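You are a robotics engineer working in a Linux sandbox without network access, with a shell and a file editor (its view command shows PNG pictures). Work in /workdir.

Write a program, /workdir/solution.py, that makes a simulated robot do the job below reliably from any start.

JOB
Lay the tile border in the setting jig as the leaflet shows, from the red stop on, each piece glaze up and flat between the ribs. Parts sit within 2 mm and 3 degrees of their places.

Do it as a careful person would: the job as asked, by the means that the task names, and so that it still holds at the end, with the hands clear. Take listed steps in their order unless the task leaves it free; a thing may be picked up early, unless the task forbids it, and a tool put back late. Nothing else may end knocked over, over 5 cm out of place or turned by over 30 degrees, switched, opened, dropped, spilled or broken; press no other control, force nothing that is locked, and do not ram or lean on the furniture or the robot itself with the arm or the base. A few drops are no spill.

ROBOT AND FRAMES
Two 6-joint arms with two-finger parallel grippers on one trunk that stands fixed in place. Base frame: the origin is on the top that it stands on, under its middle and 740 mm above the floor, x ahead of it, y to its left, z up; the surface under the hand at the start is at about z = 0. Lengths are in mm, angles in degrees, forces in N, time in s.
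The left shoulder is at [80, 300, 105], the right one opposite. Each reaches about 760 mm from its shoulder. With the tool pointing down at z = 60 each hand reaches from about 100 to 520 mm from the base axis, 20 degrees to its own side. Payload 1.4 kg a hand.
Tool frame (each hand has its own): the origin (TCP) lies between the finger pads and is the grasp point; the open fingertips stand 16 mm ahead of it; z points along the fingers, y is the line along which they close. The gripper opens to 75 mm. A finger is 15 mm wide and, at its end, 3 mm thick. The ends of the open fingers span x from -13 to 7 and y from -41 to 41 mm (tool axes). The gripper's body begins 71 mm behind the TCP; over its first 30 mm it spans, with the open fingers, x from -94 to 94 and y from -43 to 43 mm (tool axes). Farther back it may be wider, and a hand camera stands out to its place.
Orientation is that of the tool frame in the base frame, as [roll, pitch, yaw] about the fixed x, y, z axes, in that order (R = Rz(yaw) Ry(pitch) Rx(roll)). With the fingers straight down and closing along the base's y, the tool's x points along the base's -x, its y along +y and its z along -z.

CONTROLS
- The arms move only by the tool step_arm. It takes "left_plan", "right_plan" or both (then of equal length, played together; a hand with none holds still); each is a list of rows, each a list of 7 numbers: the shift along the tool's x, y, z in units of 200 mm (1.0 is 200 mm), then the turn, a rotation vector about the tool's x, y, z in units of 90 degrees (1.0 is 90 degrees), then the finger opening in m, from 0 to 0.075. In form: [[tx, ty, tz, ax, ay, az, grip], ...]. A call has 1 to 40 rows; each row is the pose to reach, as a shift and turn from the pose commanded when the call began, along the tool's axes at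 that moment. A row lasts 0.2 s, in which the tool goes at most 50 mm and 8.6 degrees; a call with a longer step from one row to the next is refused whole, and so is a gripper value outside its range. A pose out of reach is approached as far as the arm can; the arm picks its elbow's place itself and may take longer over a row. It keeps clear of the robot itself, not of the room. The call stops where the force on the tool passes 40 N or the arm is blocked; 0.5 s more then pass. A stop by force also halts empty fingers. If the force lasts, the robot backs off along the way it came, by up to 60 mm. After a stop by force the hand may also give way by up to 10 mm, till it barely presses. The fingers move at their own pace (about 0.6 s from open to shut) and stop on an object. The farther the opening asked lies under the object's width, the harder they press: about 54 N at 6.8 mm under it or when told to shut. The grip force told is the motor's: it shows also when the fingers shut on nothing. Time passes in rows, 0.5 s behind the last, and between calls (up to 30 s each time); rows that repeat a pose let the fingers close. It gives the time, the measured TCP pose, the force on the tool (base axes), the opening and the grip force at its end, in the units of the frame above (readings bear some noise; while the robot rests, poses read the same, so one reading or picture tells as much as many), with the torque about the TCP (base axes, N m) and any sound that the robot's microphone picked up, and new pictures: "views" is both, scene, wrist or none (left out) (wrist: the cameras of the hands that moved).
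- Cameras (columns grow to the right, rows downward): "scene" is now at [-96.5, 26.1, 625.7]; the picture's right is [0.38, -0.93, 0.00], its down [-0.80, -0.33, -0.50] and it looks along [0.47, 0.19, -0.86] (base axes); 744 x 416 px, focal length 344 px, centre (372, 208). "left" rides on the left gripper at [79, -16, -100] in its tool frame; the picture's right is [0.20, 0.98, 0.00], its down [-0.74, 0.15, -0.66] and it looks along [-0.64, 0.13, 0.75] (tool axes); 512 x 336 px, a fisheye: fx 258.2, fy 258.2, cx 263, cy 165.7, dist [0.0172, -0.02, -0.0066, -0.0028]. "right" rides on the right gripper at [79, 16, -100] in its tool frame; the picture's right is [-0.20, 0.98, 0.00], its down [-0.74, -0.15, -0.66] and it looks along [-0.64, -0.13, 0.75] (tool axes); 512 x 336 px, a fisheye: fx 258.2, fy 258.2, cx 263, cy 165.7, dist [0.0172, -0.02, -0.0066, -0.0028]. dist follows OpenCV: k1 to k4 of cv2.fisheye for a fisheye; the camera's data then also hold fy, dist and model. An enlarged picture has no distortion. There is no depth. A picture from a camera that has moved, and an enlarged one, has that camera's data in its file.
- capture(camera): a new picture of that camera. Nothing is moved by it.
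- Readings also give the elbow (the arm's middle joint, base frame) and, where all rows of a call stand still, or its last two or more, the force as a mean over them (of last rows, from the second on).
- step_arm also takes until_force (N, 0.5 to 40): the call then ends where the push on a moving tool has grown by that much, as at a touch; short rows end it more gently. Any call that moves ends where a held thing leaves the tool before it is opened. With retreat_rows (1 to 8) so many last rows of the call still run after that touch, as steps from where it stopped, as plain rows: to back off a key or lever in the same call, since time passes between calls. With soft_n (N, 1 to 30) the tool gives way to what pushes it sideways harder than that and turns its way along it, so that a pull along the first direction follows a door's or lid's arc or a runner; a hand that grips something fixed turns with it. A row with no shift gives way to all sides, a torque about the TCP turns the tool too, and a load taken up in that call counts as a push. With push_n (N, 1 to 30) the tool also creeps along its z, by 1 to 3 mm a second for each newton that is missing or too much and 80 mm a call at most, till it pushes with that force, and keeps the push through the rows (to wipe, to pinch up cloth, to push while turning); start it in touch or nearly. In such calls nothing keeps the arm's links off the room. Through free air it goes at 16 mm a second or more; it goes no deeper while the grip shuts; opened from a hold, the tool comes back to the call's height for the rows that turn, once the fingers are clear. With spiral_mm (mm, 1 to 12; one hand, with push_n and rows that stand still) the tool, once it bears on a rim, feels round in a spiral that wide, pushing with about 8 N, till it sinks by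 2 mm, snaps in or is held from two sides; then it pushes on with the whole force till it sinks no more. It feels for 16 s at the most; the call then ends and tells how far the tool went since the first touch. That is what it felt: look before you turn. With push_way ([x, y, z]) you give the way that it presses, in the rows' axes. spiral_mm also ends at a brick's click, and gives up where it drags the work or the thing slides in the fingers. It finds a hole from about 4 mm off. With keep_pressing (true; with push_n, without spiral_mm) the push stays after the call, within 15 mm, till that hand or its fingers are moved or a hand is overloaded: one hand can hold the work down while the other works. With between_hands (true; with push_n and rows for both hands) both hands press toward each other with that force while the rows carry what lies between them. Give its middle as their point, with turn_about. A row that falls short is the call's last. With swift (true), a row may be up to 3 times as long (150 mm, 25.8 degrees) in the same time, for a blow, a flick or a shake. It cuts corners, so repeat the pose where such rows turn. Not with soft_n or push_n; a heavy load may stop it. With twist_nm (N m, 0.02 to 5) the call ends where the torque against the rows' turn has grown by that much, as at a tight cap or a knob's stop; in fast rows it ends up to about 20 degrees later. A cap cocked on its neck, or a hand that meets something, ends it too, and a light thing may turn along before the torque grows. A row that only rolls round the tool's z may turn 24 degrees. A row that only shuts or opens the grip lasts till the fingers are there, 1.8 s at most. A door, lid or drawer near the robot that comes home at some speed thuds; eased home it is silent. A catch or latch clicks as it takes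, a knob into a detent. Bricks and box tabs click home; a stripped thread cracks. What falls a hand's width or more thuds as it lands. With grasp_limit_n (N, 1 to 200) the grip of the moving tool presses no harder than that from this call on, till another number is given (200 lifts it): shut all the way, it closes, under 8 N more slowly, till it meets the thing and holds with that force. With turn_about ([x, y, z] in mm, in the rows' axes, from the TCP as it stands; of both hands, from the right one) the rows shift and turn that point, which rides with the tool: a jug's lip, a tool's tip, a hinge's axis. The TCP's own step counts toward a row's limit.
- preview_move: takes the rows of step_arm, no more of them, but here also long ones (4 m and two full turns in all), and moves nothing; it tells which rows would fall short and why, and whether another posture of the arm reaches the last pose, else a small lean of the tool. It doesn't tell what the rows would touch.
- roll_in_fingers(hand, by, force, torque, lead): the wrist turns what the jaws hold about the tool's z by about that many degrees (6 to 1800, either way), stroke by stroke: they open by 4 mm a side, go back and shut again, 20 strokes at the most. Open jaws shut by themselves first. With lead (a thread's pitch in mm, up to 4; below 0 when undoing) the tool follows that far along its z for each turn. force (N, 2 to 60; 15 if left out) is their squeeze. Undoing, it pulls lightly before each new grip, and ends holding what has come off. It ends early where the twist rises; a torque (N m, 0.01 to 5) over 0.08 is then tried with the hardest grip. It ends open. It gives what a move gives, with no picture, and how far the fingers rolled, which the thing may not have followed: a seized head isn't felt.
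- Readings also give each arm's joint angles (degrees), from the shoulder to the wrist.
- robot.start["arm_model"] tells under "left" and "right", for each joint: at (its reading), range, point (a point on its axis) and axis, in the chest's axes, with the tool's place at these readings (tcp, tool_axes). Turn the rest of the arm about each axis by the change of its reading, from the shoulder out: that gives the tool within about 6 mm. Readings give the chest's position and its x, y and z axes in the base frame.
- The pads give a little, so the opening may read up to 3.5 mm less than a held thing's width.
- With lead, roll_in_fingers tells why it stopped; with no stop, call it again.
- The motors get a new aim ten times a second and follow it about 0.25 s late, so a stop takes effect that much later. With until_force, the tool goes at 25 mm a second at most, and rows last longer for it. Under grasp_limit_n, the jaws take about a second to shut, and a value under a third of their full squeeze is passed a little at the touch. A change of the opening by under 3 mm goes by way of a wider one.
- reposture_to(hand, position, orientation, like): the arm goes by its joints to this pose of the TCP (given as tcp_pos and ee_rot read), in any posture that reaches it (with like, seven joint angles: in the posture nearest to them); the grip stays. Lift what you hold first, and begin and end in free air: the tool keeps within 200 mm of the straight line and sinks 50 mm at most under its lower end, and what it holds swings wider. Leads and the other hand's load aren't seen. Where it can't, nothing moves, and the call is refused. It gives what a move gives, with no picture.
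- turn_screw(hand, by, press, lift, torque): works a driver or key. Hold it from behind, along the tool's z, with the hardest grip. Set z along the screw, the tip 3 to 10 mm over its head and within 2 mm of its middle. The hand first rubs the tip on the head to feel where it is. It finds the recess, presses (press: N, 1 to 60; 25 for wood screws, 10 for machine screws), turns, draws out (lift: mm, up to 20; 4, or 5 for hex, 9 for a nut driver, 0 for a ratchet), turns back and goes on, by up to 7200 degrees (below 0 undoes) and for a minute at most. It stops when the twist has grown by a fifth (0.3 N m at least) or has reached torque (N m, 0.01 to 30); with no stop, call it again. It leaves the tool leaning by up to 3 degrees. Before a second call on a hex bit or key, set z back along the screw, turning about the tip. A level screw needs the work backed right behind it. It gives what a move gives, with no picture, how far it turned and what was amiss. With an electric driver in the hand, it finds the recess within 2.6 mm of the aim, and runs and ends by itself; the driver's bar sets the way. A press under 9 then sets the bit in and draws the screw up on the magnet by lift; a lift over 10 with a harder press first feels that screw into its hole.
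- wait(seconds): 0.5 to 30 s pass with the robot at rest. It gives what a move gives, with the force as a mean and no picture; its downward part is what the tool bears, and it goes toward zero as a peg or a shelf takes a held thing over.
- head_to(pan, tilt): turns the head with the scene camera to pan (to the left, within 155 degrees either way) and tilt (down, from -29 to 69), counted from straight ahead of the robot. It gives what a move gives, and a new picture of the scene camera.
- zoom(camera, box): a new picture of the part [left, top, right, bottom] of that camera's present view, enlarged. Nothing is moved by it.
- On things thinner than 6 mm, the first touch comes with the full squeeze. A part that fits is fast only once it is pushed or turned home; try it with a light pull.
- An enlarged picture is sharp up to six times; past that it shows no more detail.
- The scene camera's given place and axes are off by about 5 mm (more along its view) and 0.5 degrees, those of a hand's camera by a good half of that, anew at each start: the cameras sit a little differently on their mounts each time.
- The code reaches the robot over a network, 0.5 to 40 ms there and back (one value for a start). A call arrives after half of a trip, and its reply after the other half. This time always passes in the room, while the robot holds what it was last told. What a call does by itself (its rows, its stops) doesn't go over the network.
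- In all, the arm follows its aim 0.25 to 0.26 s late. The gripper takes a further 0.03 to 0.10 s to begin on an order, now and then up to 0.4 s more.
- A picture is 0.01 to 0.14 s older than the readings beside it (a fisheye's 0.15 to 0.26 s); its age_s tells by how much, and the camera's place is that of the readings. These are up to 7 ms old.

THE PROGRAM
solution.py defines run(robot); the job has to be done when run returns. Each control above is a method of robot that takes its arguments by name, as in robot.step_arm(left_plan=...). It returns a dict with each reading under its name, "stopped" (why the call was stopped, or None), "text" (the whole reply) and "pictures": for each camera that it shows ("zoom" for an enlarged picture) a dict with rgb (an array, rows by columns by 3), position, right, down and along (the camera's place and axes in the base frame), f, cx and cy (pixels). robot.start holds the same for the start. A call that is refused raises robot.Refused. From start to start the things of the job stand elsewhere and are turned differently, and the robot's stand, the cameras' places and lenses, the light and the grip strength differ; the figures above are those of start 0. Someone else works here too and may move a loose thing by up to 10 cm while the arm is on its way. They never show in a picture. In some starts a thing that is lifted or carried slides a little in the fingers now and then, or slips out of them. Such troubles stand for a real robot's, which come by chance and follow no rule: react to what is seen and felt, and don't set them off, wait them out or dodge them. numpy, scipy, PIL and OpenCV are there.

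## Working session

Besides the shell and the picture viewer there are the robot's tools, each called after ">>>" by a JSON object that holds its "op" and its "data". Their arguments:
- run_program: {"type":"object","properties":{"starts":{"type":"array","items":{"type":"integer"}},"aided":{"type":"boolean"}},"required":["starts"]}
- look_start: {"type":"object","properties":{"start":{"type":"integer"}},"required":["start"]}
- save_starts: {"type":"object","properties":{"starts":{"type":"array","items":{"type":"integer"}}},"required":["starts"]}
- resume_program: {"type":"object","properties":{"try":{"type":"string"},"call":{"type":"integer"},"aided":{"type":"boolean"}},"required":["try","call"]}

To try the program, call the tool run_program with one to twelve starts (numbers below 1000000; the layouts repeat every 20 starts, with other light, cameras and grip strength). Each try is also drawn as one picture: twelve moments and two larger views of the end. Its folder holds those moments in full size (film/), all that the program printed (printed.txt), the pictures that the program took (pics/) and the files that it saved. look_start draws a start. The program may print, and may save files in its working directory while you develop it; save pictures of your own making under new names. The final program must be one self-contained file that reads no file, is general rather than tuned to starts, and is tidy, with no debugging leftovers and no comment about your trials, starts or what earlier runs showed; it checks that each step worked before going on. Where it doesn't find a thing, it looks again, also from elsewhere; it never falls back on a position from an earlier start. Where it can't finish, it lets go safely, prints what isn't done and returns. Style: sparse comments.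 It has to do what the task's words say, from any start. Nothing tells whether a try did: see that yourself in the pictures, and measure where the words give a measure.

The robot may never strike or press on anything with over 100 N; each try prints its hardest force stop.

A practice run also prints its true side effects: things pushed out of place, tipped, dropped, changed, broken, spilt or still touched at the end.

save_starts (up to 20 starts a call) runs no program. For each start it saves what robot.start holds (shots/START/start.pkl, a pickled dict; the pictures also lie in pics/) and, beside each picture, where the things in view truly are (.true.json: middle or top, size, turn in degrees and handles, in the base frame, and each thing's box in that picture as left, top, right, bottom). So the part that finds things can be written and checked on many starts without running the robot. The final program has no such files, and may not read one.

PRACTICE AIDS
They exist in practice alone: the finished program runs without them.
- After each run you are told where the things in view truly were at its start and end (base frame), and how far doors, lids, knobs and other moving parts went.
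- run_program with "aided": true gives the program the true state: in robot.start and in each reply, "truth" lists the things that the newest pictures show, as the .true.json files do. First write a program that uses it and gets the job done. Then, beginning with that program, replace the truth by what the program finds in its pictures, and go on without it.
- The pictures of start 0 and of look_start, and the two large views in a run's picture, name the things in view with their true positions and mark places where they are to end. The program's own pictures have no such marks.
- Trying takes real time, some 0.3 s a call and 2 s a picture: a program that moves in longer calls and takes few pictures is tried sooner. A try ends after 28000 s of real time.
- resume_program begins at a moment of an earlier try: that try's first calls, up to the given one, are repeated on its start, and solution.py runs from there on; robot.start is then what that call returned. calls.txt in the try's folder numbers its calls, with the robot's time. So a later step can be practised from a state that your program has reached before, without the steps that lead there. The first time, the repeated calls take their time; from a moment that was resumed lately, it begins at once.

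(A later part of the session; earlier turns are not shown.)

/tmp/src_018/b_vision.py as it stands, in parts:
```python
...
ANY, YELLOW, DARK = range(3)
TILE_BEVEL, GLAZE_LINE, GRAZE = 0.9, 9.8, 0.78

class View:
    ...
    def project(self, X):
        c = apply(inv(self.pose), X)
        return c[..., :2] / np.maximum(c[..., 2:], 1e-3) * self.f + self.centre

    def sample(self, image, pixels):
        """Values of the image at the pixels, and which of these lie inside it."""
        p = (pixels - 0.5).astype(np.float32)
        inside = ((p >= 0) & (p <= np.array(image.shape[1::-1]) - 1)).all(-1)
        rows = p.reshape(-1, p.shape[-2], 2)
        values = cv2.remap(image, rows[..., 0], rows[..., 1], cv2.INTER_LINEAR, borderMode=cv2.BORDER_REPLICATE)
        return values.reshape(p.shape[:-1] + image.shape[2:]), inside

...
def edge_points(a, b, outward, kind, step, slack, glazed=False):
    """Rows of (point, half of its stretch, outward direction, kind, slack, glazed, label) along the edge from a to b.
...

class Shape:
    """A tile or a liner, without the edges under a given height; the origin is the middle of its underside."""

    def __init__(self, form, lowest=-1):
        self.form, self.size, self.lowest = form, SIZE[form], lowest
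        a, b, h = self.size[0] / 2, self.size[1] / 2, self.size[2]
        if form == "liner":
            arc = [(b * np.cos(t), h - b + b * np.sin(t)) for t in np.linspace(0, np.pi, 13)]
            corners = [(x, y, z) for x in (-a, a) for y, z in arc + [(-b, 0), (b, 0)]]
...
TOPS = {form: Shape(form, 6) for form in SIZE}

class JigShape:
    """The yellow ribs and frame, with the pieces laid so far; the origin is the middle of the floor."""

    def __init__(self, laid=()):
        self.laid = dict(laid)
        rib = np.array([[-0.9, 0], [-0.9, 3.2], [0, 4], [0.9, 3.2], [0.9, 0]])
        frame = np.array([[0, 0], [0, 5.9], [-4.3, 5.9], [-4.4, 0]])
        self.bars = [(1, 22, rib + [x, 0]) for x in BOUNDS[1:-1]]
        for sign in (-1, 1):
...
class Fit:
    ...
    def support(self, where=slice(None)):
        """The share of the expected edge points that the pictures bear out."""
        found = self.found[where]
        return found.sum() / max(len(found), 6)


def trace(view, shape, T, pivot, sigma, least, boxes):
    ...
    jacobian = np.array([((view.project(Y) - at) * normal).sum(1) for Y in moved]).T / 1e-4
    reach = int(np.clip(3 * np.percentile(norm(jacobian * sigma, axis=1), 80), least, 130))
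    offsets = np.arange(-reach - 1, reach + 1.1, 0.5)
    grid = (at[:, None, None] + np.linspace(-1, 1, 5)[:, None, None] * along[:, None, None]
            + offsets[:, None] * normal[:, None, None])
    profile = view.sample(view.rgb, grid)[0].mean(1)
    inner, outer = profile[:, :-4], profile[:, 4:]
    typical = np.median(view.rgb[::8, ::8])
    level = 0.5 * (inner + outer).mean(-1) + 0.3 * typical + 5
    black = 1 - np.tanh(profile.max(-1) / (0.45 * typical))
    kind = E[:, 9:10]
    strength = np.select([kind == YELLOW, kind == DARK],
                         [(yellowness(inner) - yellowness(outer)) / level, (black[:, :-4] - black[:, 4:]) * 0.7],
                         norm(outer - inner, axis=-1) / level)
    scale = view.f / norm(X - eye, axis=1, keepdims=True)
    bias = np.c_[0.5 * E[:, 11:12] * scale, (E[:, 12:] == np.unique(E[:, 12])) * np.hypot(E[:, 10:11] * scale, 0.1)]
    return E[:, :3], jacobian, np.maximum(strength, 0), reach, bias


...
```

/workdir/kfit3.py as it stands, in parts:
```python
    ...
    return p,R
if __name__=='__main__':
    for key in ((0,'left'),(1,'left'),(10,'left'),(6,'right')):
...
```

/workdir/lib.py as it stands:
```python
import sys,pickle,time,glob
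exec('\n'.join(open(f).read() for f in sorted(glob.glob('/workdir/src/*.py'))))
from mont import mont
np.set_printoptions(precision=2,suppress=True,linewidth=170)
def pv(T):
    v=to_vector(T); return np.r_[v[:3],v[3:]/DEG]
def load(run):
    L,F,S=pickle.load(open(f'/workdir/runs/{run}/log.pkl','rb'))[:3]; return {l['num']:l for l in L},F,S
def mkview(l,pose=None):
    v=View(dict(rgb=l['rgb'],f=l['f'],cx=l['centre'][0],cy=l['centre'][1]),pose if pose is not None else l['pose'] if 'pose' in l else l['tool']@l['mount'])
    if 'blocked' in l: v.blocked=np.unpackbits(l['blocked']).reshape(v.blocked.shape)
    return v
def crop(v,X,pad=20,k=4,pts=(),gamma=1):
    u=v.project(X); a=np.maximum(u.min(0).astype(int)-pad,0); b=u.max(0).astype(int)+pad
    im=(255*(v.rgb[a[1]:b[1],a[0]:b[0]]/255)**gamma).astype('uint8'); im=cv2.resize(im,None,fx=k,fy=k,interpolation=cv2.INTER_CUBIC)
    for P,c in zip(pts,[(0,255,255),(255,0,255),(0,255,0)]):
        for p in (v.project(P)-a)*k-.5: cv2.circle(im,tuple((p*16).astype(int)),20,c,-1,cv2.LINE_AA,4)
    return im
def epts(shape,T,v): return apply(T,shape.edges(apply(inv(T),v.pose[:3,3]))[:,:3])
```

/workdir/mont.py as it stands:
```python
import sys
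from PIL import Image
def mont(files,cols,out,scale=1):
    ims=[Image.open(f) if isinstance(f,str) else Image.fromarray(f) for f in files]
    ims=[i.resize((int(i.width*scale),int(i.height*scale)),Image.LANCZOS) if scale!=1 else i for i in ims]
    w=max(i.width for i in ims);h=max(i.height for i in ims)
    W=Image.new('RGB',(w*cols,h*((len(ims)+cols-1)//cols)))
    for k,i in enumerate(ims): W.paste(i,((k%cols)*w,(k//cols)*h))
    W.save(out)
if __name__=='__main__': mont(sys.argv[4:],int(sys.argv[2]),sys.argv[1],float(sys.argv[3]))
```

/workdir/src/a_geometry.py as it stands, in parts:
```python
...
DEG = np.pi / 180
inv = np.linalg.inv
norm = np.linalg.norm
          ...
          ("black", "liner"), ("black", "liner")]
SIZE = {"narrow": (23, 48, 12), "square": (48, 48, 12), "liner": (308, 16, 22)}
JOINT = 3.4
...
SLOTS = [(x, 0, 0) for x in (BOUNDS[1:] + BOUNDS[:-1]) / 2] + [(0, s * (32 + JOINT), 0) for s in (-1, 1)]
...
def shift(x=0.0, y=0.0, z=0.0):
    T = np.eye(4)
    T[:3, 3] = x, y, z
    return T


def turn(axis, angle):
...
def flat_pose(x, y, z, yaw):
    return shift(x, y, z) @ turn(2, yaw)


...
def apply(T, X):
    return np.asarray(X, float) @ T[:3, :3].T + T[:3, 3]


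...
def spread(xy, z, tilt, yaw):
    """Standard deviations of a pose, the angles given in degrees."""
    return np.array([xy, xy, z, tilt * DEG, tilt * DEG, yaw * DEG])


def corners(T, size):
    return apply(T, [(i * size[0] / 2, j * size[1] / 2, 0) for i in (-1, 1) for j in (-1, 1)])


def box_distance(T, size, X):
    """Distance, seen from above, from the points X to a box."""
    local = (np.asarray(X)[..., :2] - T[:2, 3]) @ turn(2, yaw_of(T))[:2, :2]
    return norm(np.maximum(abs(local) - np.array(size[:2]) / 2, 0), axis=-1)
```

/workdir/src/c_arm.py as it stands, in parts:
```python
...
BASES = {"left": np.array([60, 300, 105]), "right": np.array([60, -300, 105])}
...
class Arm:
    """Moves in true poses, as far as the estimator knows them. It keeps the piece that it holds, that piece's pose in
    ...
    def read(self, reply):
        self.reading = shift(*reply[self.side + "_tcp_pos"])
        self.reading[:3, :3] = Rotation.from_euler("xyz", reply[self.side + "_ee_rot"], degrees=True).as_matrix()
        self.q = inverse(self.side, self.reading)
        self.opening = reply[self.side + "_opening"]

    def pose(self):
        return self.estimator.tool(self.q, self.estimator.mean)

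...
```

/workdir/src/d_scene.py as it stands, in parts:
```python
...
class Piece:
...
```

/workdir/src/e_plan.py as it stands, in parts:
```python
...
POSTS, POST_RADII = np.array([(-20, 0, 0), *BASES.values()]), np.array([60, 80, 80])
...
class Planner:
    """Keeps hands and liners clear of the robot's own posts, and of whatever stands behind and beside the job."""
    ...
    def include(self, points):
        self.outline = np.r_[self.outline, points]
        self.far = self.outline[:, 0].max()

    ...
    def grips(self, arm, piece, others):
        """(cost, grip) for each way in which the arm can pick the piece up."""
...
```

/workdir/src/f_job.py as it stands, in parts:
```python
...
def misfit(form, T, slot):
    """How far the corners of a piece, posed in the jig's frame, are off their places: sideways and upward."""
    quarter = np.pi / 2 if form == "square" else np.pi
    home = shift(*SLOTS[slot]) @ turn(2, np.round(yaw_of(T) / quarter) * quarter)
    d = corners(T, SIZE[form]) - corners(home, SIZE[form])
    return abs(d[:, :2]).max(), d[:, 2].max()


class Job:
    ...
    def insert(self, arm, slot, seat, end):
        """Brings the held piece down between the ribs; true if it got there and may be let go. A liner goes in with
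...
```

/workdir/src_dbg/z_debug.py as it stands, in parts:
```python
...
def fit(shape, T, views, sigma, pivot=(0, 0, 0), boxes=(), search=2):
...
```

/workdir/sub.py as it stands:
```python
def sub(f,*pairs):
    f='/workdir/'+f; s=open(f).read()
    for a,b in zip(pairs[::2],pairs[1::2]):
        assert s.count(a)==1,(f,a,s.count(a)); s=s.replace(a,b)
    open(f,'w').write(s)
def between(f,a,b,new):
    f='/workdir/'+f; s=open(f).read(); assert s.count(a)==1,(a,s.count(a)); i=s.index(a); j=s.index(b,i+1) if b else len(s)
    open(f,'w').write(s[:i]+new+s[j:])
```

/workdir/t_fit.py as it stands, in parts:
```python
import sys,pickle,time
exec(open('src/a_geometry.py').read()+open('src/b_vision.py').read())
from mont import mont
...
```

View /tmp/m.png

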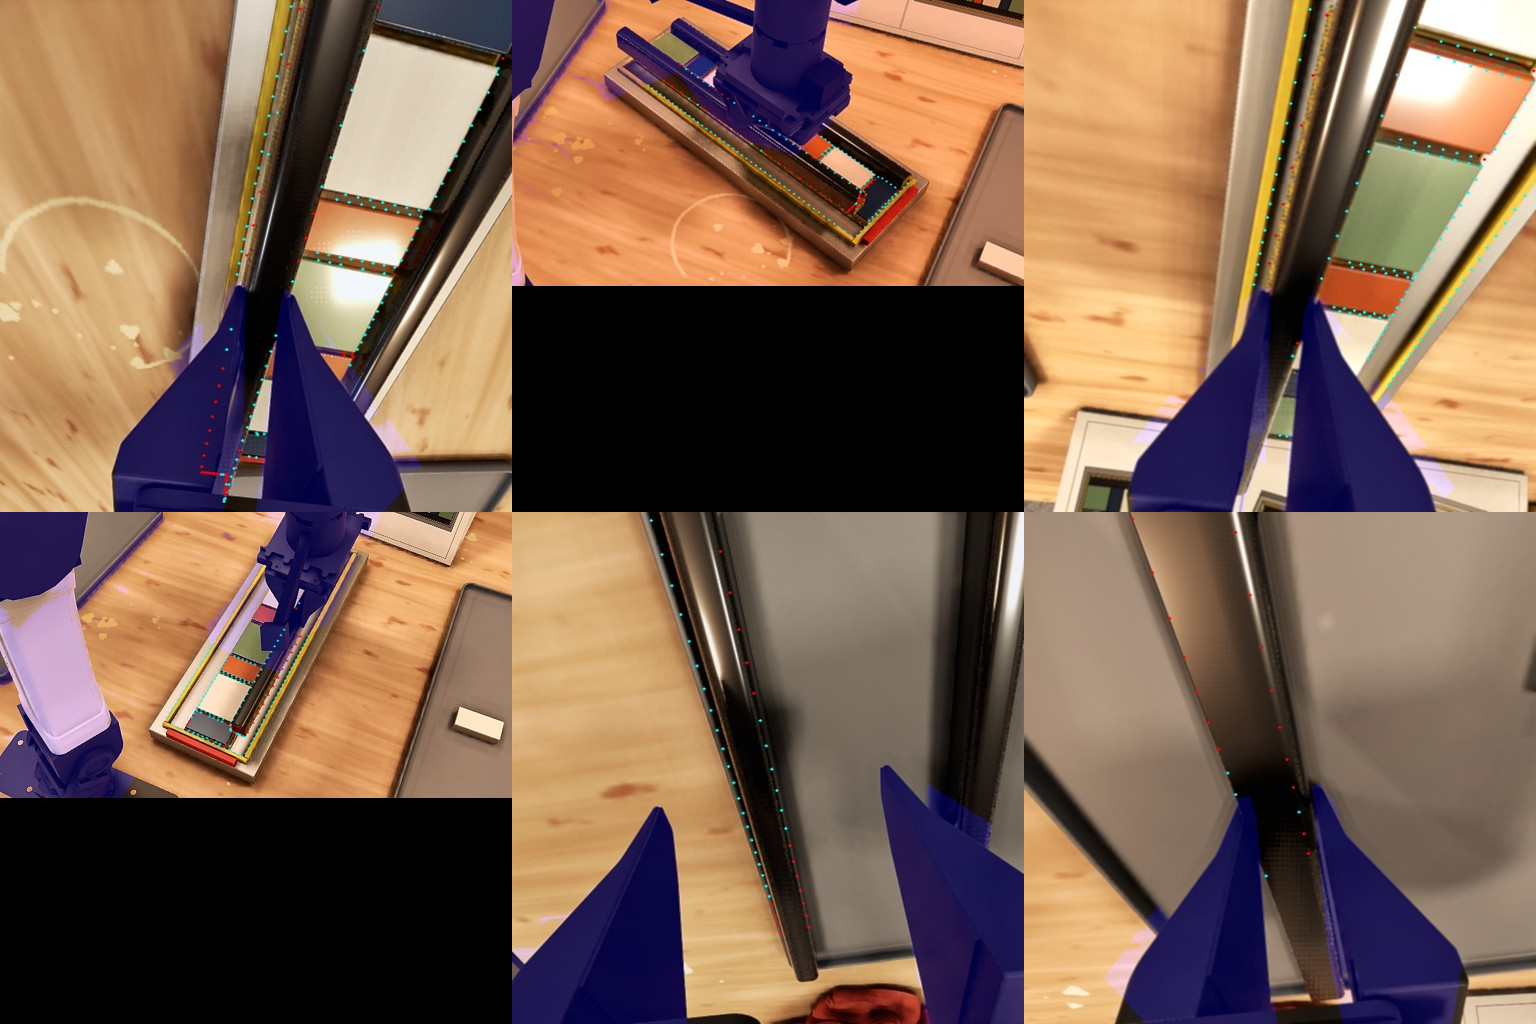

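```bash
cd /workdir && python - <<'P'
from lib import *
from PIL import Image
L,F,S=load('020_start6')
ims=[L[n]['rgb'] for n in (77,79,80,83)]
v=mkview(S[-3]); ims.append(crop(v,np.array([[200,-640,0],[540,-540,0],[200,-540,0],[540,-640,0]]),5,2))
L,F,S=load('018_start8')
t=[t for t in S[-1]['truth'] if 'liner' in t['name']]; print([(x['centre'],x['tilt']) for x in t])
for s in S[-4:]:
    v=mkview(s); u=v.project(np.array([380,20,20])); print(u)
ims.append(S[-3]['rgb'])
M=Image.new('RGB',(1536,1024))
for i,f in enumerate(ims):
    im=Image.fromarray(f); im.thumbnail((512,512)); M.paste(im,((i%3)*512,(i//3)*512))
M.save('/tmp/m.png')
P
grep -h -A5 "PICK.*liner" runs/020_*/dbg.txt | grep -c touch; grep -h -B12 "grasped 1\|grasped 2" runs/020_*/dbg.txt | grep grasped | awk '{print $3}' | sort -n | tr '\n' ' '
```

```text
[([299.0, -6.0, 31.0], 92), ([382.0, -214.0, 15.0], 0)]
[803.72 271.37]
[532.85 180.68]
[-91.34 312.17]
[169.86 205.57]
53
15.1 15.3 15.3 15.3 15.3 15.3 15.3 15.4 15.4 15.4 15.4 15.4 15.4 15.4 15.4 15.4 15.5 15.5 15.5 15.5 15.5 15.5 15.5 15.5 15.5 15.5 15.5 15.5 15.5 15.5 15.6 15.6 15.6 15.6 15.6 15.6 15.6 15.6 15.6 15.6 15.6 15.6 15.6 15.6 15.7 15.7 15.7 15.7 15.7 15.7 15.7 15.7 15.7 15.7 15.7 15.7 15.7 15.7 15.8 15.8 15.8 15.8 15.8 15.8 15.9 15.9 
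```

View /tmp/m.png

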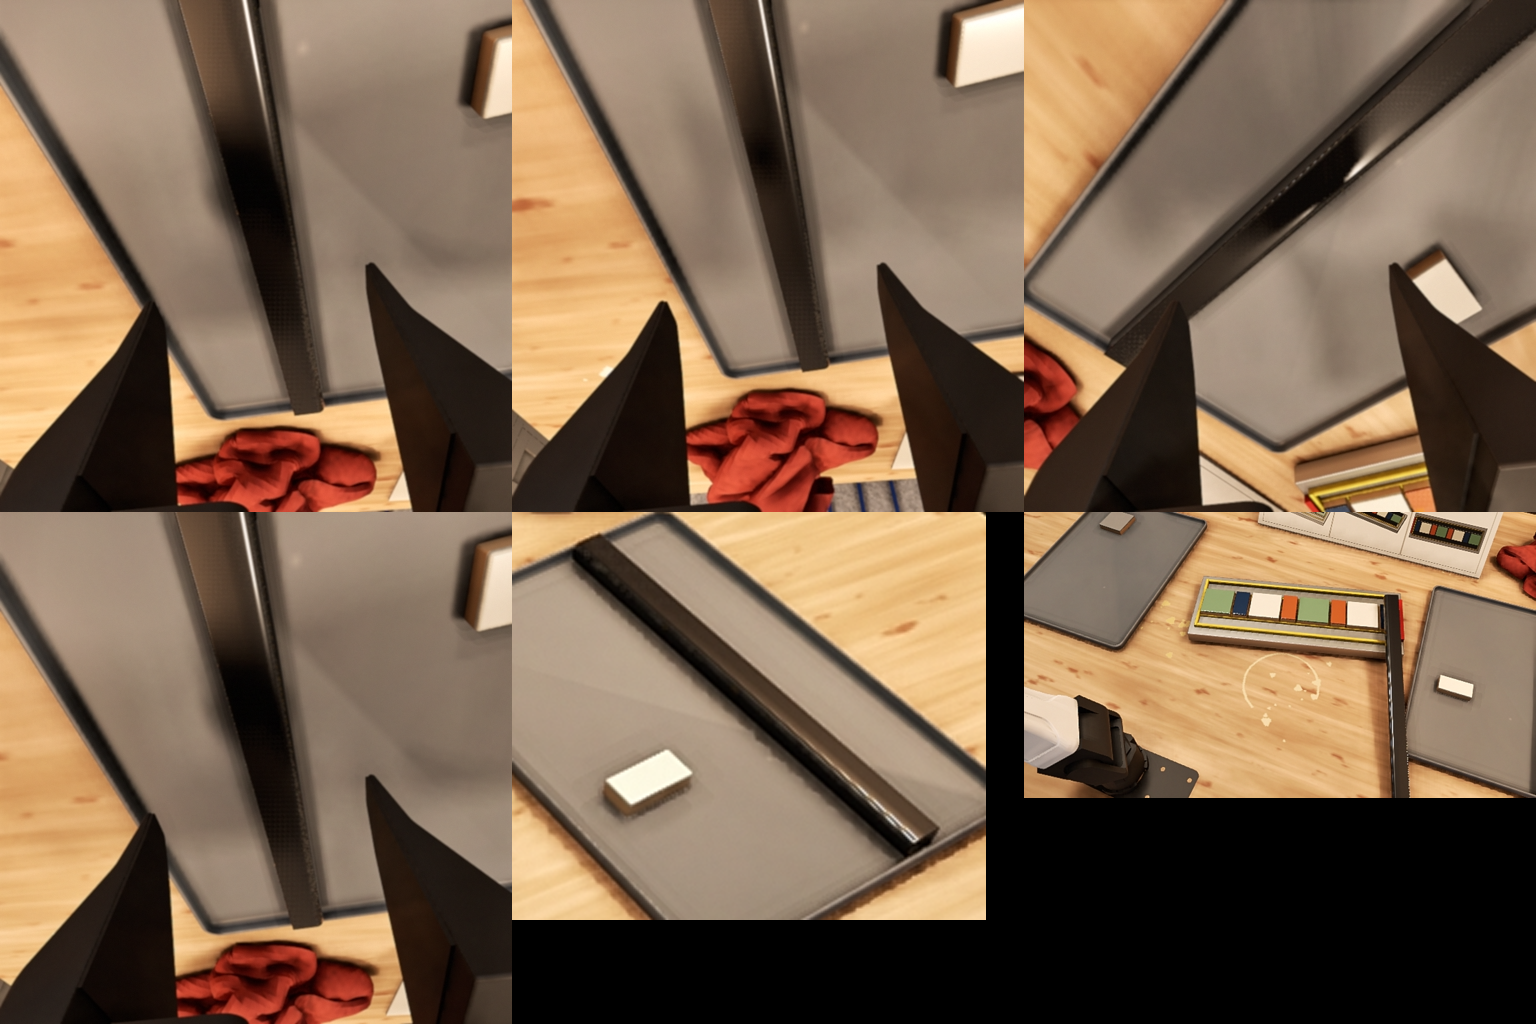

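```bash
cd /workdir
cat > /tmp/prof.py <<'P'
import sys; sys.path.insert(0,'/workdir')
from lib import *
import os
res=[]
for run in sorted(glob.glob('/workdir/runs/020_*')):
    L,F,S=load(os.path.basename(run))
    seen=set()
    for f in F:
        if f[1]!='liner' or f[0] not in L or f[0] in seen: continue
        l=L[f[0]]
        if not 14<l['opening']<17: continue
        seen.add(f[0]); v=mkview(l,f[4][0][1]); T=f[3]
        eye=apply(inv(T),v.pose[:3,3]); near=np.sign(eye[1])
        out=[]
        for dx in (-10,20,45,130):
            x=eye[0]-np.sign(eye[0])*dx
            e=np.array([0,eye[1],eye[2]-14]); D=norm(e); e/=D; n=np.array([0,e[2],-e[1]])*near
            s=np.arange(-13,13.01,.1)
            X=np.array([[x+k,0,14]+t*n for k in np.linspace(-8,8,9) for t in s]).reshape(9,-1,3)
            p,ins=v.sample(v.rgb,v.project(apply(T,X))); b=v.sample(v.blocked,v.project(apply(T,X)))[0]
            p=p.mean(0); typ=np.median(v.rgb[::8,::8]); black=1-np.tanh(p.max(-1)/(0.45*typ))
            g=np.r_[[0]*2,black[4:]-black[:-4],[0]*2]
            ok=ins.all(0)&(b.max(0)==0)
            a=np.where((s<-4)&ok,g,0); c=np.where((s>4)&ok,-g,0)
            out+= [s[a.argmax()] if a.max()>.04 else np.nan,s[c.argmax()] if c.max()>.04 else np.nan,a.max(),c.max()]
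        res.append([eye[1]*near,eye[2]]+out)
R=np.array(res); print(len(R)); print(np.nanmedian(R,0)[:2]); 
for k,dx in enumerate((-10,20,45,130)):
    c=R[:,2+4*k:6+4*k]; print(dx,'med',np.nanmedian(c,0),'q25',np.nanpercentile(c,25,0),'q75',np.nanpercentile(c,75,0),'n',np.isfinite(c[:,:2]).sum(0),'width',np.nanpercentile(c[:,1]-c[:,0],[10,25,50,75,90]))
P
python /tmp/prof.py 2>&1 | grep -v Warn
```

```text
  R=np.array(res); print(len(R)); print(np.nanmedian(R,0)[:2]);
  c=R[:,2+4*k:6+4*k]; print(dx,'med',np.nanmedian(c,0),'q25',np.nanpercentile(c,25,0),'q75',np.nanpercentile(c,75,0),'n',np.isfinite(c[:,:2]).sum(0),'width',np.nanpercentile(c[:,1]-c[:,0],[10,25,50,75,90]))
  return fnb._ureduce(a,
  return _nanquantile_unchecked(
56
[ 15.72 127.58]
-10 med [-7.55  6.7   0.    0.  ] q25 [-7.8  6.5  0.   0. ] q75 [-7.3  12.22  0.15  0.33] n [20 20] width [13.29 14.15 14.6  19.85 20.2 ]
20 med [-7.5   6.2   0.2   0.29] q25 [-8.05  4.2   0.16  0.15] q75 [-6.6   7.3   0.26  0.35] n [55 45] width [10.3 11.3 13.5 14.7 18.4]
45 med [-6.5   6.2   0.18  0.23] q25 [-8.1   5.05  0.15  0.18] q75 [-6.2   9.85  0.23  0.3 ] n [53 47] width [11.2  11.5  13.85 17.42 18.58]
130 med [-7.8    nan  0.22  0.  ] q25 [-8.1    nan  0.17  0.  ] q75 [-7.5    nan  0.26  0.  ] n [54  0] width [nan nan nan nan nan]
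```

```bash
cd /workdir && cat > /tmp/prof2.py <<'P'
import sys; sys.path.insert(0,'/workdir')
from lib import *
import os
from PIL import Image
ims=[]
for run in sorted(glob.glob('/workdir/runs/020_*')):
    L,F,S=load(os.path.basename(run))
    seen=set(); k=0
    for f in F:
        if f[1]!='liner' or f[0] not in L or f[0] in seen: continue
        l=L[f[0]]
        if not 14<l['opening']<17: continue
        seen.add(f[0]); k+=1
        if k not in (1,2): continue
        v=mkview(l,f[4][0][1]); T=f[3]
        eye=apply(inv(T),v.pose[:3,3]); near=np.sign(eye[1])
        e=np.array([0,eye[1],eye[2]-14]); D=norm(e); e/=D; n=np.array([0,e[2],-e[1]])*near
        s=np.arange(-15,15.01,.25)
        X=np.array([[eye[0]-np.sign(eye[0])*k,0,14]+t*n for k in np.arange(-20,240,.6) for t in s]).reshape(-1,len(s),3)
        p,ins=v.sample(v.rgb,v.project(apply(T,X))); p[~ins]=0
        p=(255*(p/255)**.8).astype('uint8')
        for t in (-8,8): p[::8,int((t+15)*4)]=(0,255,255)
        ims.append(p)
ims=ims[:24]; print(len(ims))
while len(ims)<24: ims.append(0*ims[0])
Image.fromarray(np.vstack([np.hstack(ims[:12]),np.hstack(ims[12:])])).save('/tmp/m.png')
P
python /tmp/prof2.py
```

```text
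23
```

View /tmp/m.png

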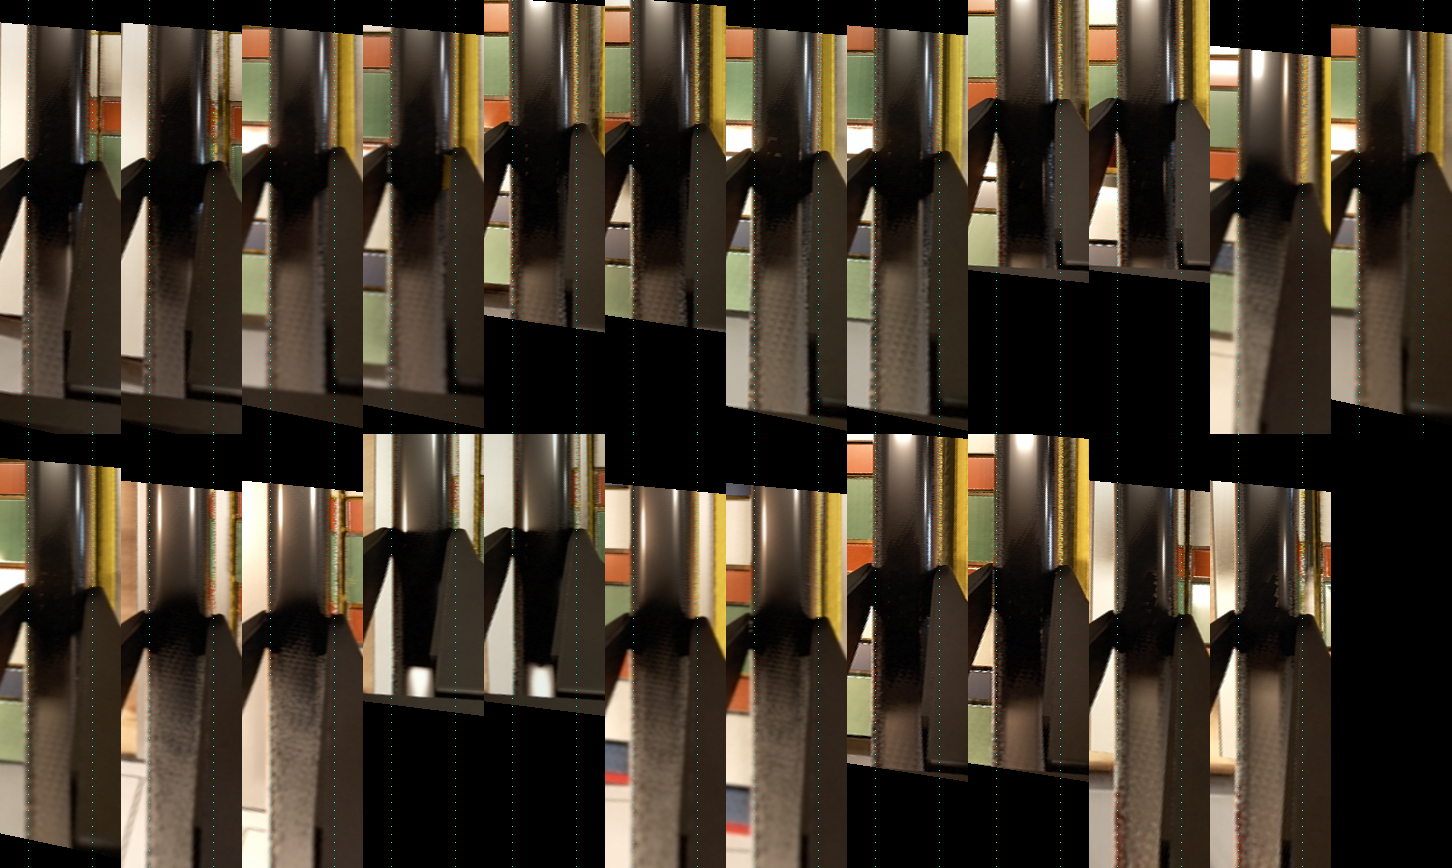

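```bash
cd /workdir && grep "EXAMINE.*tile" runs/0*/dbg.txt | grep -v "z\[22.0, 34.0\] tilt 0" | cut -c1-200; cat > t_exam.py <<'P'
from lib import *
import os
rows=[]; rng=np.random.default_rng(0)
for run in sorted(glob.glob('runs/020_*')):
    L,F,S=load(os.path.basename(run)); laid=[]
    for f in F:
        if f[1] in('narrow','square') and len(f[4])==2 and f[2]==6:
            views=[mkview(L[n],p) for n,p in f[4]]; form=f[1]; T=f[3]; boxes=f[7]
            slot=int(np.argmin([abs(T[0,3]-s[0]) for s in SLOTS[:8]]))
            sg=spread(0.6,0.4,0.6,0.8)
            a=fit(TOPS[form],T,views,sg,boxes=boxes,search=1); b=fit(TOPS[form],T,views,f[5],boxes=boxes)
            # pretend that the tile lies on a rib: move the hypothesis by the inverse
            ax=rng.integers(2); s=rng.choice([-1,1]); half=SIZE[form][ax]/2; ang=np.arcsin(4/(2*half))
            e=np.eye(3)[ax]*s; R=shift(*e*2.0)@shift(*-e*half)@turn(1-ax,ang*s*(-1 if ax==0 else 1))@shift(*e*half)
            T2=T@inv(R)
            c=fit(TOPS[form],T2,views,sg,boxes=boxes,search=1); d=fit(TOPS[form],T2,views,f[5],boxes=boxes)
            rows.append([a.support(),b.support(),*misfit(form,a.pose,slot),*misfit(form,b.pose,slot),c.support(),d.support(),*misfit(form,T@inv(T2)@c.pose,slot),*misfit(form,T@inv(T2)@d.pose,slot)])
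R=np.array(rows); np.save('/tmp/exam.npy',R); print(len(R))
for k,n in enumerate('seatsup freesup seat_aside seat_up free_aside free_up | seatsup freesup seat_aside seat_up free_aside free_up'.replace('| ','').split()): print(n,np.percentile(R[:,k],[0,5,25,50,75,95,100]))
print('diff ok',np.percentile(R[:,1]-R[:,0],[0,5,25,50,75,95,100]),'diff bad',np.percentile(R[:,7]-R[:,6],[0,5,25,50,75,95,100]))
P
time python t_exam.py
```

```text
runs/017_start9/dbg.txt:[296]   EXAMINE [ 0.39  3.    1.14  3.92  0.19 -0.89] [3.43 2.87] TRUE white square tile [ 2.38 -0.6 ] z[22.0, 38.0] tilt 5
runs/018_start5/dbg.txt:[449]   EXAMINE [-0.02  2.63  1.94  5.48 -3.18 -1.71] [3.12 4.87] TRUE orange narrow tile [-0.42 -2.61] z[22.0, 38.0] tilt 5
runs/020_start16/dbg.txt:[411]   EXAMINE [  3.63   0.2    1.7   -0.13 -11.41   0.06] [3.88 4.03] TRUE orange narrow tile [-3.2  0. ] z[22.0, 38.0] tilt 12
100
seatsup [0.59 0.78 0.84 0.9  0.94 0.98 0.99]
freesup [0.7  0.8  0.87 0.91 0.94 0.98 0.99]
seat_aside [0.09 0.19 0.31 0.47 0.61 1.08 1.99]
seat_up [-1.   -0.59 -0.2   0.03  0.23  0.47  1.27]
free_aside [0.1  0.18 0.38 0.55 0.69 1.17 3.88]
free_up [-1.84 -1.1  -0.31  0.18  0.51  1.15  4.8 ]
seatsup [0.53 0.6  0.71 0.75 0.81 0.9  0.95]
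freesup [0.68 0.8  0.86 0.91 0.94 0.98 0.99]
seat_aside [0.11 0.58 1.32 1.66 2.   2.43 2.77]
seat_up [-0.18  0.09  0.52  1.01  1.81  2.6   3.11]
free_aside [0.67 1.45 1.78 2.08 2.47 2.82 5.78]
free_up [1.61 2.67 3.21 3.8  4.16 4.98 8.66]
diff ok [-0.21 -0.04 -0.01  0.    0.03  0.08  0.33] diff bad [-0.07  0.01  0.08  0.14  0.2   0.26  0.42]
real	1m8.739s
user	1m47.344s
sys	0m1.578s
```

```bash
cd /workdir && cat t_plan.py
```

```text
exec(open('/workdir/lib.py').read())
import json,glob
class R: pass
for s in map(int,sys.argv[1:] or range(20)):
    t0=time.time(); r=R(); r.start=pickle.load(open(f'shots/{s}/start.pkl','rb')); tr={}
    for f in glob.glob(f'shots/{s}/pics/*.true.json'):
        for t in json.load(open(f))['things']: tr[(t['name'],tuple(t['centre']))]=t
    tr=list(tr.values()); jig=[t for t in tr if 'jig' in t['name']][0]; J=flat_pose(*jig['centre'][:2],22,jig['yaw']*DEG)
    P=[Piece(n.split()[0],'liner' if 'liner' in n else n.split()[1],flat_pose(*t['centre'][:2],t['foot_top_z'][0],t['yaw']*DEG)) for t in tr if (n:=t['name']).endswith(('tile','liner'))]
    A=[Arm(r,side) for side in BASES]; far=max(corners(p.pose,p.size)[:,0].max() for p in P+[Piece('','liner',J@shift(15)),Piece('','liner',J@shift(-15))]); pl=Planner(); pl.include(np.vstack([corners(p.pose,p.size) for p in P]+[corners(J,JIG_SIZE)]))
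    boxes=[(J,JIG_SIZE)]+[(flat_pose(*t['centre'][:2],0,t['yaw']*DEG),t['size']) for t in tr if 'tray' in t['name']]+[(shift(45,y),(130,200)) for y in(300,-300)]+[(shift(-20),(90,90))]+[(p.pose,p.size) for p in P]
    room=lambda X:np.min([box_distance(*b,X) for b in boxes],0)
    out=[]
    def setpose(a,T): a.q=a.estimator.joints_for(T)
    def check(a,p,g,goal):
        setpose(a,lifted(p.pose,CARRY[p.form])@g); a.held,a.hold=p,inv(g)
        try: return '%d'%len(pl.route(a,lifted(goal,CARRY[p.form])@g))
        except Trouble: return 'NOROUTE'
    for slot,(c,f) in enumerate(BORDER):
        C=[p for p in P if (p.colour,p.form)==(c,f)]
        if not C: out.append('?'); continue
        O=[(cost,a,p,g) for a in A for p in C for cost,g in pl.direct(a,p,P,J,slot)]
        if O:
            cost,a,p,g=min(O,key=lambda o:o[0]); out.append(f'{a.side[0]}{cost:.0f}t{180-tilt_of(g)/DEG:.0f}/'+check(a,p,g,J@pl.seat(a,f,g,p.pose@g,J,slot)[1]))
        else:
            O=[(cost,a,p,g,T) for a,b in (A,A[::-1]) for p in C for cost,g,T in pl.relay(a,b,p,P,room,J,slot)]
            if not O: out.append('NONE'); continue
            cost,a,p,g,T=min(O,key=lambda o:o[0]); b=[x for x in A if x is not a][0]; p2=Piece(c,f,T); g2=min(pl.direct(b,p2,[],J,slot),key=lambda o:o[0])[1]
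            out.append(f'F{a.side[0]}{cost:.0f}({T[0,3]:.0f},{T[1,3]:.0f})/'+check(a,p,g,T)+','+check(b,p2,g2,J@pl.seat(b,f,g2,T@g2,J,slot)[1]))
        P.remove(p)
    print(s,'%.0fs'%(time.time()-t0),[len(pl.viewpoints(a,J,6)) for a in A],*out,flush=True)
```

```bash
cd /workdir && cat > /tmp/why.py <<'P'
exec(open('/workdir/lib.py').read())
class R: pass
r=R(); r.start=pickle.load(open('shots/7/start.pkl','rb')); A=[Arm(r,s) for s in BASES]; pl=Planner(); pl.include(np.array([[490,-400,0],[100,600,0]]))
for T in (flat_pose(282,-306,0,14*DEG),flat_pose(325,-283,0,5*DEG)):
    p=Piece('black','liner',T); print(box_distance(T,SIZE['liner'],POSTS),[len(pl.grips(a,p,[])) for a in A])
P
python /tmp/why.py; grep -h "meet the robot" runs/0*/dbg.txt | wc -l; python - <<'P'
import json,glob
for s in range(20):
    tr={}
    for f in glob.glob(f'/workdir/shots/{s}/pics/*.true.json'):
        for t in json.load(open(f))['things']: tr[(t['name'],tuple(t['centre']))]=t
    print(s,[(t['centre'],t['yaw']) for t in tr.values() if 'liner' in t['name'] or 'jig' in t['name']])
P
```

```text
[367.76 633.71  79.05] [0, 0]
[345.89 598.81 111.47] [0, 6]
15
0 [([270.0, 210.0, 16.0], -90.0), ([269.0, -131.0, 15.0], -1.0), ([268.0, -185.0, 15.0], -1.0)]
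1 [([363.0, 100.0, 16.0], -2.0), ([380.0, -156.0, 15.0], 7.0), ([387.0, -210.0, 15.0], 7.0)]
2 [([323.0, 105.0, 16.0], 23.0), ([311.0, -176.0, 15.0], -4.0), ([307.0, -230.0, 15.0], -4.0)]
3 [([370.0, 160.0, 16.0], -90.0), ([355.0, -165.0, 15.0], -3.0), ([352.0, -219.0, 15.0], -3.0)]
4 [([320.0, 210.0, 16.0], -90.0), ([306.0, -130.0, 15.0], 1.0), ([307.0, -184.0, 15.0], 1.0)]
5 [([326.0, 185.0, 16.0], 44.0), ([325.0, -127.0, 15.0], 0.0), ([340.0, -309.0, 11.0], -158.0)]
6 [([370.0, -280.0, 16.0], 167.0), ([367.0, -557.0, 15.0], 5.0), ([372.0, -611.0, 15.0], 5.0)]
7 [([320.0, 210.0, 16.0], -90.0), ([331.0, -121.0, 15.0], 2.0), ([289.0, -305.0, 11.0], 14.0)]
8 [([381.0, 171.0, 16.0], 105.0), ([380.0, -160.0, 15.0], 2.0), ([382.0, -214.0, 15.0], 2.0)]
9 [([382.0, 190.0, 16.0], 28.0), ([375.0, -123.0, 15.0], 0.0), ([375.0, -177.0, 15.0], 0.0)]
10 [([387.0, 175.0, 16.0], 70.0), ([361.0, -166.0, 15.0], -5.0), ([356.0, -220.0, 15.0], -5.0)]
11 [([370.0, 160.0, 16.0], -90.0), ([374.0, -174.0, 15.0], -1.0), ([372.0, -228.0, 15.0], -1.0)]
12 [([358.0, 181.0, 16.0], 160.0), ([364.0, -175.0, 15.0], 1.0), ([363.0, -328.0, 11.0], 177.0)]
13 [([270.0, 210.0, 16.0], -90.0), ([275.0, -127.0, 15.0], 0.0), ([275.0, -181.0, 15.0], 0.0)]
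14 [([379.0, 174.0, 16.0], 38.0), ([384.0, -162.0, 15.0], 8.0), ([391.0, -215.0, 15.0], 8.0)]
15 [([370.0, 160.0, 16.0], -90.0), ([362.0, -165.0, 15.0], 4.0), ([365.0, -259.0, 15.0], 3.0)]
16 [([320.0, 210.0, 16.0], -90.0), ([325.0, -127.0, 15.0], 0.0), ([325.0, -181.0, 15.0], 0.0)]
17 [([306.0, 195.0, 16.0], -2.0), ([325.0, -127.0, 15.0], 0.0), ([327.0, -277.0, 11.0], 5.0)]
18 [([370.0, 160.0, 16.0], -90.0), ([371.0, -167.0, 15.0], 0.0), ([371.0, -221.0, 15.0], 0.0)]
19 [([326.0, 82.0, 16.0], -1.0), ([333.0, -201.0, 15.0], 3.0), ([313.0, -409.0, 11.0], -20.0)]
```

```bash
cd /workdir && python - <<'P'
from lib import *
from PIL import Image
L,F,S=load('020_start7'); a=[S[k]['rgb'] for k in (-2,-1)]
L,F,S=load('020_start17'); b=[S[k]['rgb'] for k in (-4,-2)]
Image.fromarray(np.vstack([np.hstack(a),np.hstack(b)])).save('/tmp/m.png')
P
```

```text
(no output)
```

View /tmp/m.png

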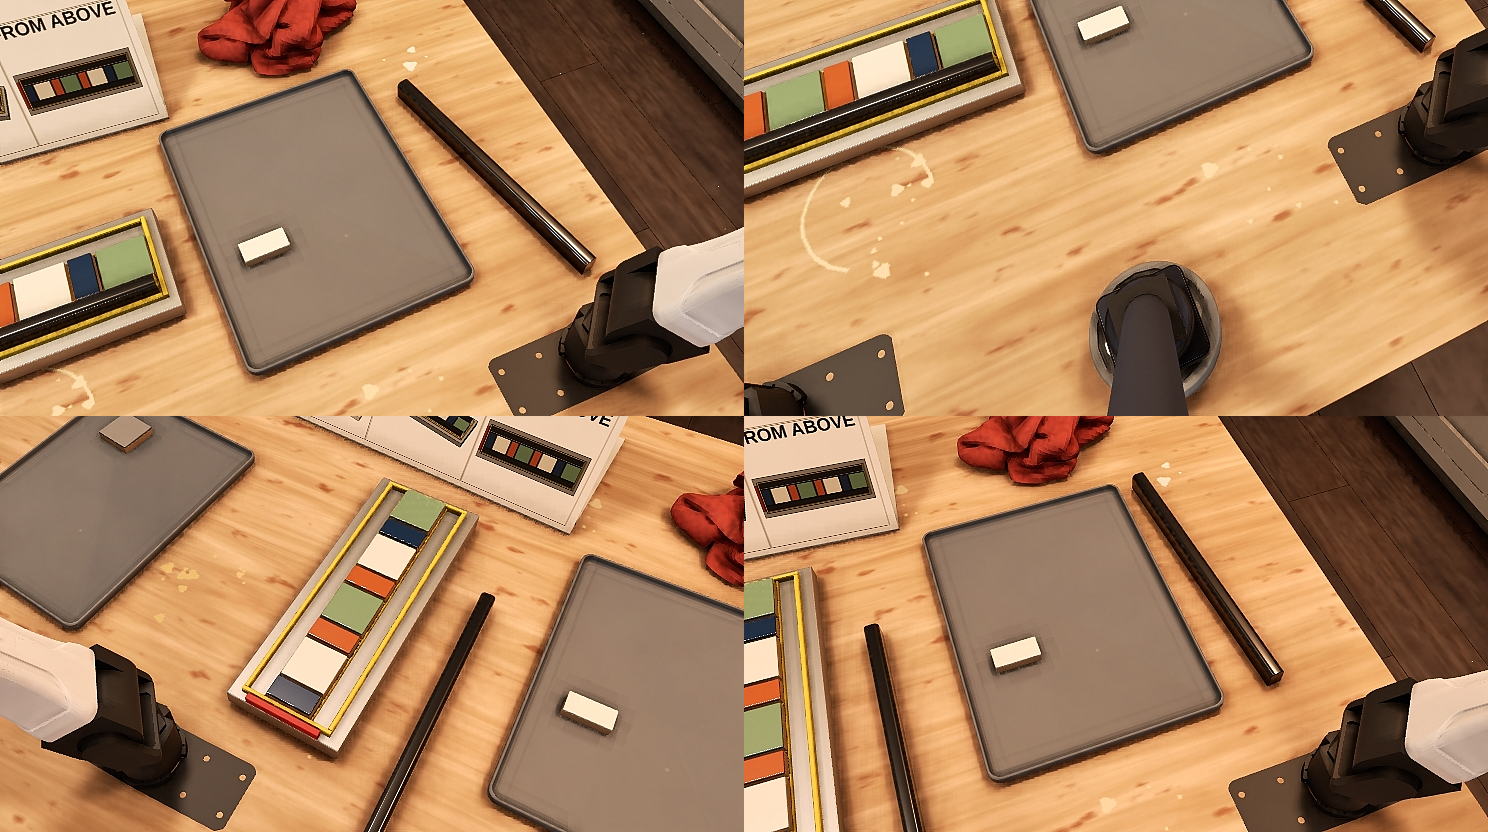

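```bash
cd /workdir && cp -r src /tmp/src_020 && cat > /tmp/e7.py <<'P'
import sys; sys.path.insert(0,'/workdir')
from sub import *
sub('src/a_geometry.py','''"liner": (308, 16, 22)}''','''"liner": (308, 16, 22), "fallen liner": (308, 22, 16)}''')
between('src/b_vision.py','class Shape:','class JigShape:','''def outline(hull, eye):
    """The ends and the outward direction of each edge that bounds a convex body as the eye sees it."""
    facing = hull.equations @ np.r_[eye, 1] > 0
    for face in np.flatnonzero(facing):
        for k, other in enumerate(hull.neighbors[face]):
            a, b = hull.points[np.delete(hull.simplices[face], k)]
            if not facing[other] and norm(a - b) > 1.5:
                outward = np.cross(b - a, a - eye)
                yield a, b, outward * np.sign(outward @ (a - hull.points.mean(0))) / norm(outward)


class TileShape:
    """A tile, without the edges under a given height. A shape's origin is the middle of its underside."""

    def __init__(self, form, lowest=-1):
        self.form, self.half, self.lowest = form, np.array(SIZE[form][:2]) / 2, lowest
        h, bevel = SIZE[form][2], TILE_BEVEL
        rings = ((0, 0), (0, h - bevel), (0.3 * bevel, h - 0.3 * bevel), (bevel, h))
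        self.hull = ConvexHull(np.vstack([corners(shift(0, 0, z), 2 * (self.half - cut)) for cut, z in rings]))

    def edges(self, eye):
        rows = [edge_points(a, b, outward, ANY, 2.5, 0.12, min(a[2], b[2]) > GLAZE_LINE)
                for a, b, outward in outline(self.hull, eye)]
        for axis, sign in itertools.product((0, 1), (-1, 1)):
            outward, along = np.eye(3)[axis] * sign, np.eye(3)[1 - axis] * (self.half[1 - axis] - 1)
            middle = outward * self.half[axis] + [0, 0, GLAZE_LINE]
            if (eye - middle) @ outward > 0.15 * norm(eye - middle):
                rows.append(edge_points(middle - along, middle + along, [0, 0, 1], ANY, 2.5, 0.35))
        rows = np.vstack(rows)
        return rows[rows[:, 2] > self.lowest]


class LinerShape:
    """A liner's dark outline. Seen from above, its flat sides mirror their surroundings and do not count."""

    def __init__(self, form):
        self.form, (length, width, height) = form, SIZE[form]
        self.shoulder = height - width / 2
        arc = [(width / 2 * np.cos(t), self.shoulder + width / 2 * np.sin(t)) for t in np.linspace(0, np.pi, 13)]
        self.hull, self.undercut = (
            ConvexHull([(x, y, z) for x in (-length / 2, length / 2) for y, z in arc + [(-foot, 0), (foot, 0)]])
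            for foot in (width / 2, width / 2 - MIRRORING * self.shoulder))

    def edges(self, eye):
        rows, steep = [], abs(eye[1]) < MIRRORING * (eye[2] - self.shoulder)
        for a, b, outward in outline(self.undercut if steep else self.hull, eye):
            if norm(a - b) < 99:
                rows.append(edge_points(a, b, outward, DARK, 1.4, 0.12, True))
            elif a[2] > self.shoulder:
                rows.append(edge_points(a, b, outward, DARK, 8, 0.12, True))
            else:
                rows.append(edge_points(a, b, outward, DARK, 12, 0.8 if a[2] else 1.5))
        rows = np.vstack(rows)
        rays = rows[:, :3] - eye
        return rows[abs(rays[:, 0]) < GRAZE * norm(rays, axis=1)]


SHAPES = {form: (LinerShape if "liner" in form else TileShape)(form) for form in SIZE}
TOPS = {form: TileShape(form, 6) for form in ("narrow", "square")}


''')
sub('src/b_vision.py','TILE_BEVEL, GLAZE_LINE, GRAZE = 0.9, 9.8, 0.78','TILE_BEVEL, GLAZE_LINE = 0.9, 9.8\nMIRRORING, GRAZE = 0.4, 0.78')
P
python /tmp/e7.py && cat > t_liner.py <<'P'
import lib
from lib import *
import os
src=open('src/b_vision.py').read()
def variant(name):
    s=src
    if name=='rel': s=s.replace('(black[:, :-4] - black[:, 4:]) * 0.7','(outer - inner).max(-1) / level')
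    if name=='mean': s=s.replace('(black[:, :-4] - black[:, 4:]) * 0.7','(outer - inner).mean(-1) / level')
    if name.startswith('t'): s=s.replace('0.45 * typical',name[1:]+' * typical').replace('* 0.7]','* 0.9]')
    g=dict(lib.__dict__); exec(s,g); return g
D=[]
for run in sorted(glob.glob('runs/020_*')):
    L,F,S=load(os.path.basename(run)); seen=set(); SV={s['num']:s for s in S if 'num' in s}
    for f in F:
        if f[1]!='liner' or f[0] not in L or f[0] in seen or f[2]==6: continue
        seen.add(f[0]); l=L[f[0]]
        kind='held' if l['opening']<17 else 'hover' if l['opening']>70 and len(f[4])==1 else None
        if kind:
            vs=[]
            for n,p in f[4]:
                if n in L: vs.append(mkview(L[n],p))
                else: s=SV[n]; v=mkview({k:x for k,x in s.items() if k!='blocked'},p); v.blocked=s['blocked']; vs.append(v)
            D.append((kind,run[9:],f,vs,l))
if __name__=='__main__':
  for name in sys.argv[1:]:
    g=variant(name.split(',')[0]); g['GRAZE']=float(name.split(',')[1]); R={'held':[],'hover':[]}
    for kind,run,f,vs,l in D:
        r=g['fit'](g['SHAPES']['liner'],f[3],vs,f[5],f[6],f[7],f[8]); R[kind].append([r.support(),*pv(inv(f[3])@r.pose)])
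    for k,v in R.items(): v=np.array(v); print(name,k,len(v),'sup',np.percentile(v[:,0],[0,10,25,50,75]),'mean',v[:,1:].mean(0),'sd',v[:,1:].std(0))
P
time python t_liner.py old,0.78 rel,0.78 mean,0.78 t0.8,0.78 mean,0.88 t0.8,0.88
```

```text
old,0.78 held 56 sup [0.41 0.5  0.58 0.69 0.81] mean [-1.26  0.03  0.41 -0.02 -0.16 -0.04] sd [4.84 0.33 0.66 0.13 0.58 0.2 ]
old,0.78 hover 63 sup [0.56 0.67 0.78 0.84 0.94] mean [ 0.94 -0.08 -0.68  0.   -0.01  0.02] sd [4.75 4.18 0.78 0.   0.08 0.56]
rel,0.78 held 56 sup [0.55 0.62 0.71 0.8  0.92] mean [-1.3   0.03  0.62 -0.02 -0.09 -0.14] sd [5.22 0.29 0.74 0.11 0.66 0.19]
rel,0.78 hover 63 sup [0.68 0.79 0.9  0.97 1.  ] mean [ 0.1  -0.07 -0.2   0.   -0.    0.  ] sd [2.12 4.07 0.44 0.   0.1  0.54]
mean,0.78 held 56 sup [0.55 0.62 0.69 0.8  0.92] mean [-0.88  0.02  0.61 -0.01 -0.08 -0.14] sd [5.16 0.29 0.72 0.11 0.69 0.2 ]
mean,0.78 hover 63 sup [0.68 0.78 0.9  0.97 1.  ] mean [ 0.09 -0.08 -0.13  0.    0.    0.  ] sd [1.91 4.07 0.4  0.   0.1  0.54]
t0.8,0.78 held 56 sup [0.52 0.58 0.62 0.76 0.88] mean [-1.31  0.02  0.52 -0.01 -0.1  -0.13] sd [4.83 0.24 0.71 0.1  0.62 0.2 ]
t0.8,0.78 hover 63 sup [0.67 0.77 0.84 0.93 0.98] mean [ 0.75 -0.07 -0.39  0.   -0.01  0.  ] sd [3.76 4.08 0.64 0.   0.1  0.55]
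mean,0.88 held 56 sup [0.55 0.62 0.69 0.79 0.9 ] mean [-0.9   0.02  0.61 -0.01 -0.08 -0.14] sd [5.18 0.29 0.74 0.11 0.7  0.2 ]
mean,0.88 hover 63 sup [0.56 0.77 0.82 0.89 0.94] mean [-1.07 -0.07  0.03 -0.    0.01 -0.01] sd [5.01 4.07 0.69 0.   0.12 0.54]
t0.8,0.88 held 56 sup [0.56 0.59 0.65 0.76 0.87] mean [-1.3   0.02  0.54 -0.01 -0.1  -0.12] sd [4.98 0.25 0.73 0.1  0.62 0.19]
t0.8,0.88 hover 63 sup [0.52 0.72 0.78 0.86 0.9 ] mean [-0.18 -0.09 -0.27 -0.    0.   -0.01] sd [4.94 4.09 0.73 0.   0.14 0.54]
real	2m33.651s
user	3m2.584s
sys	0m2.755s
```

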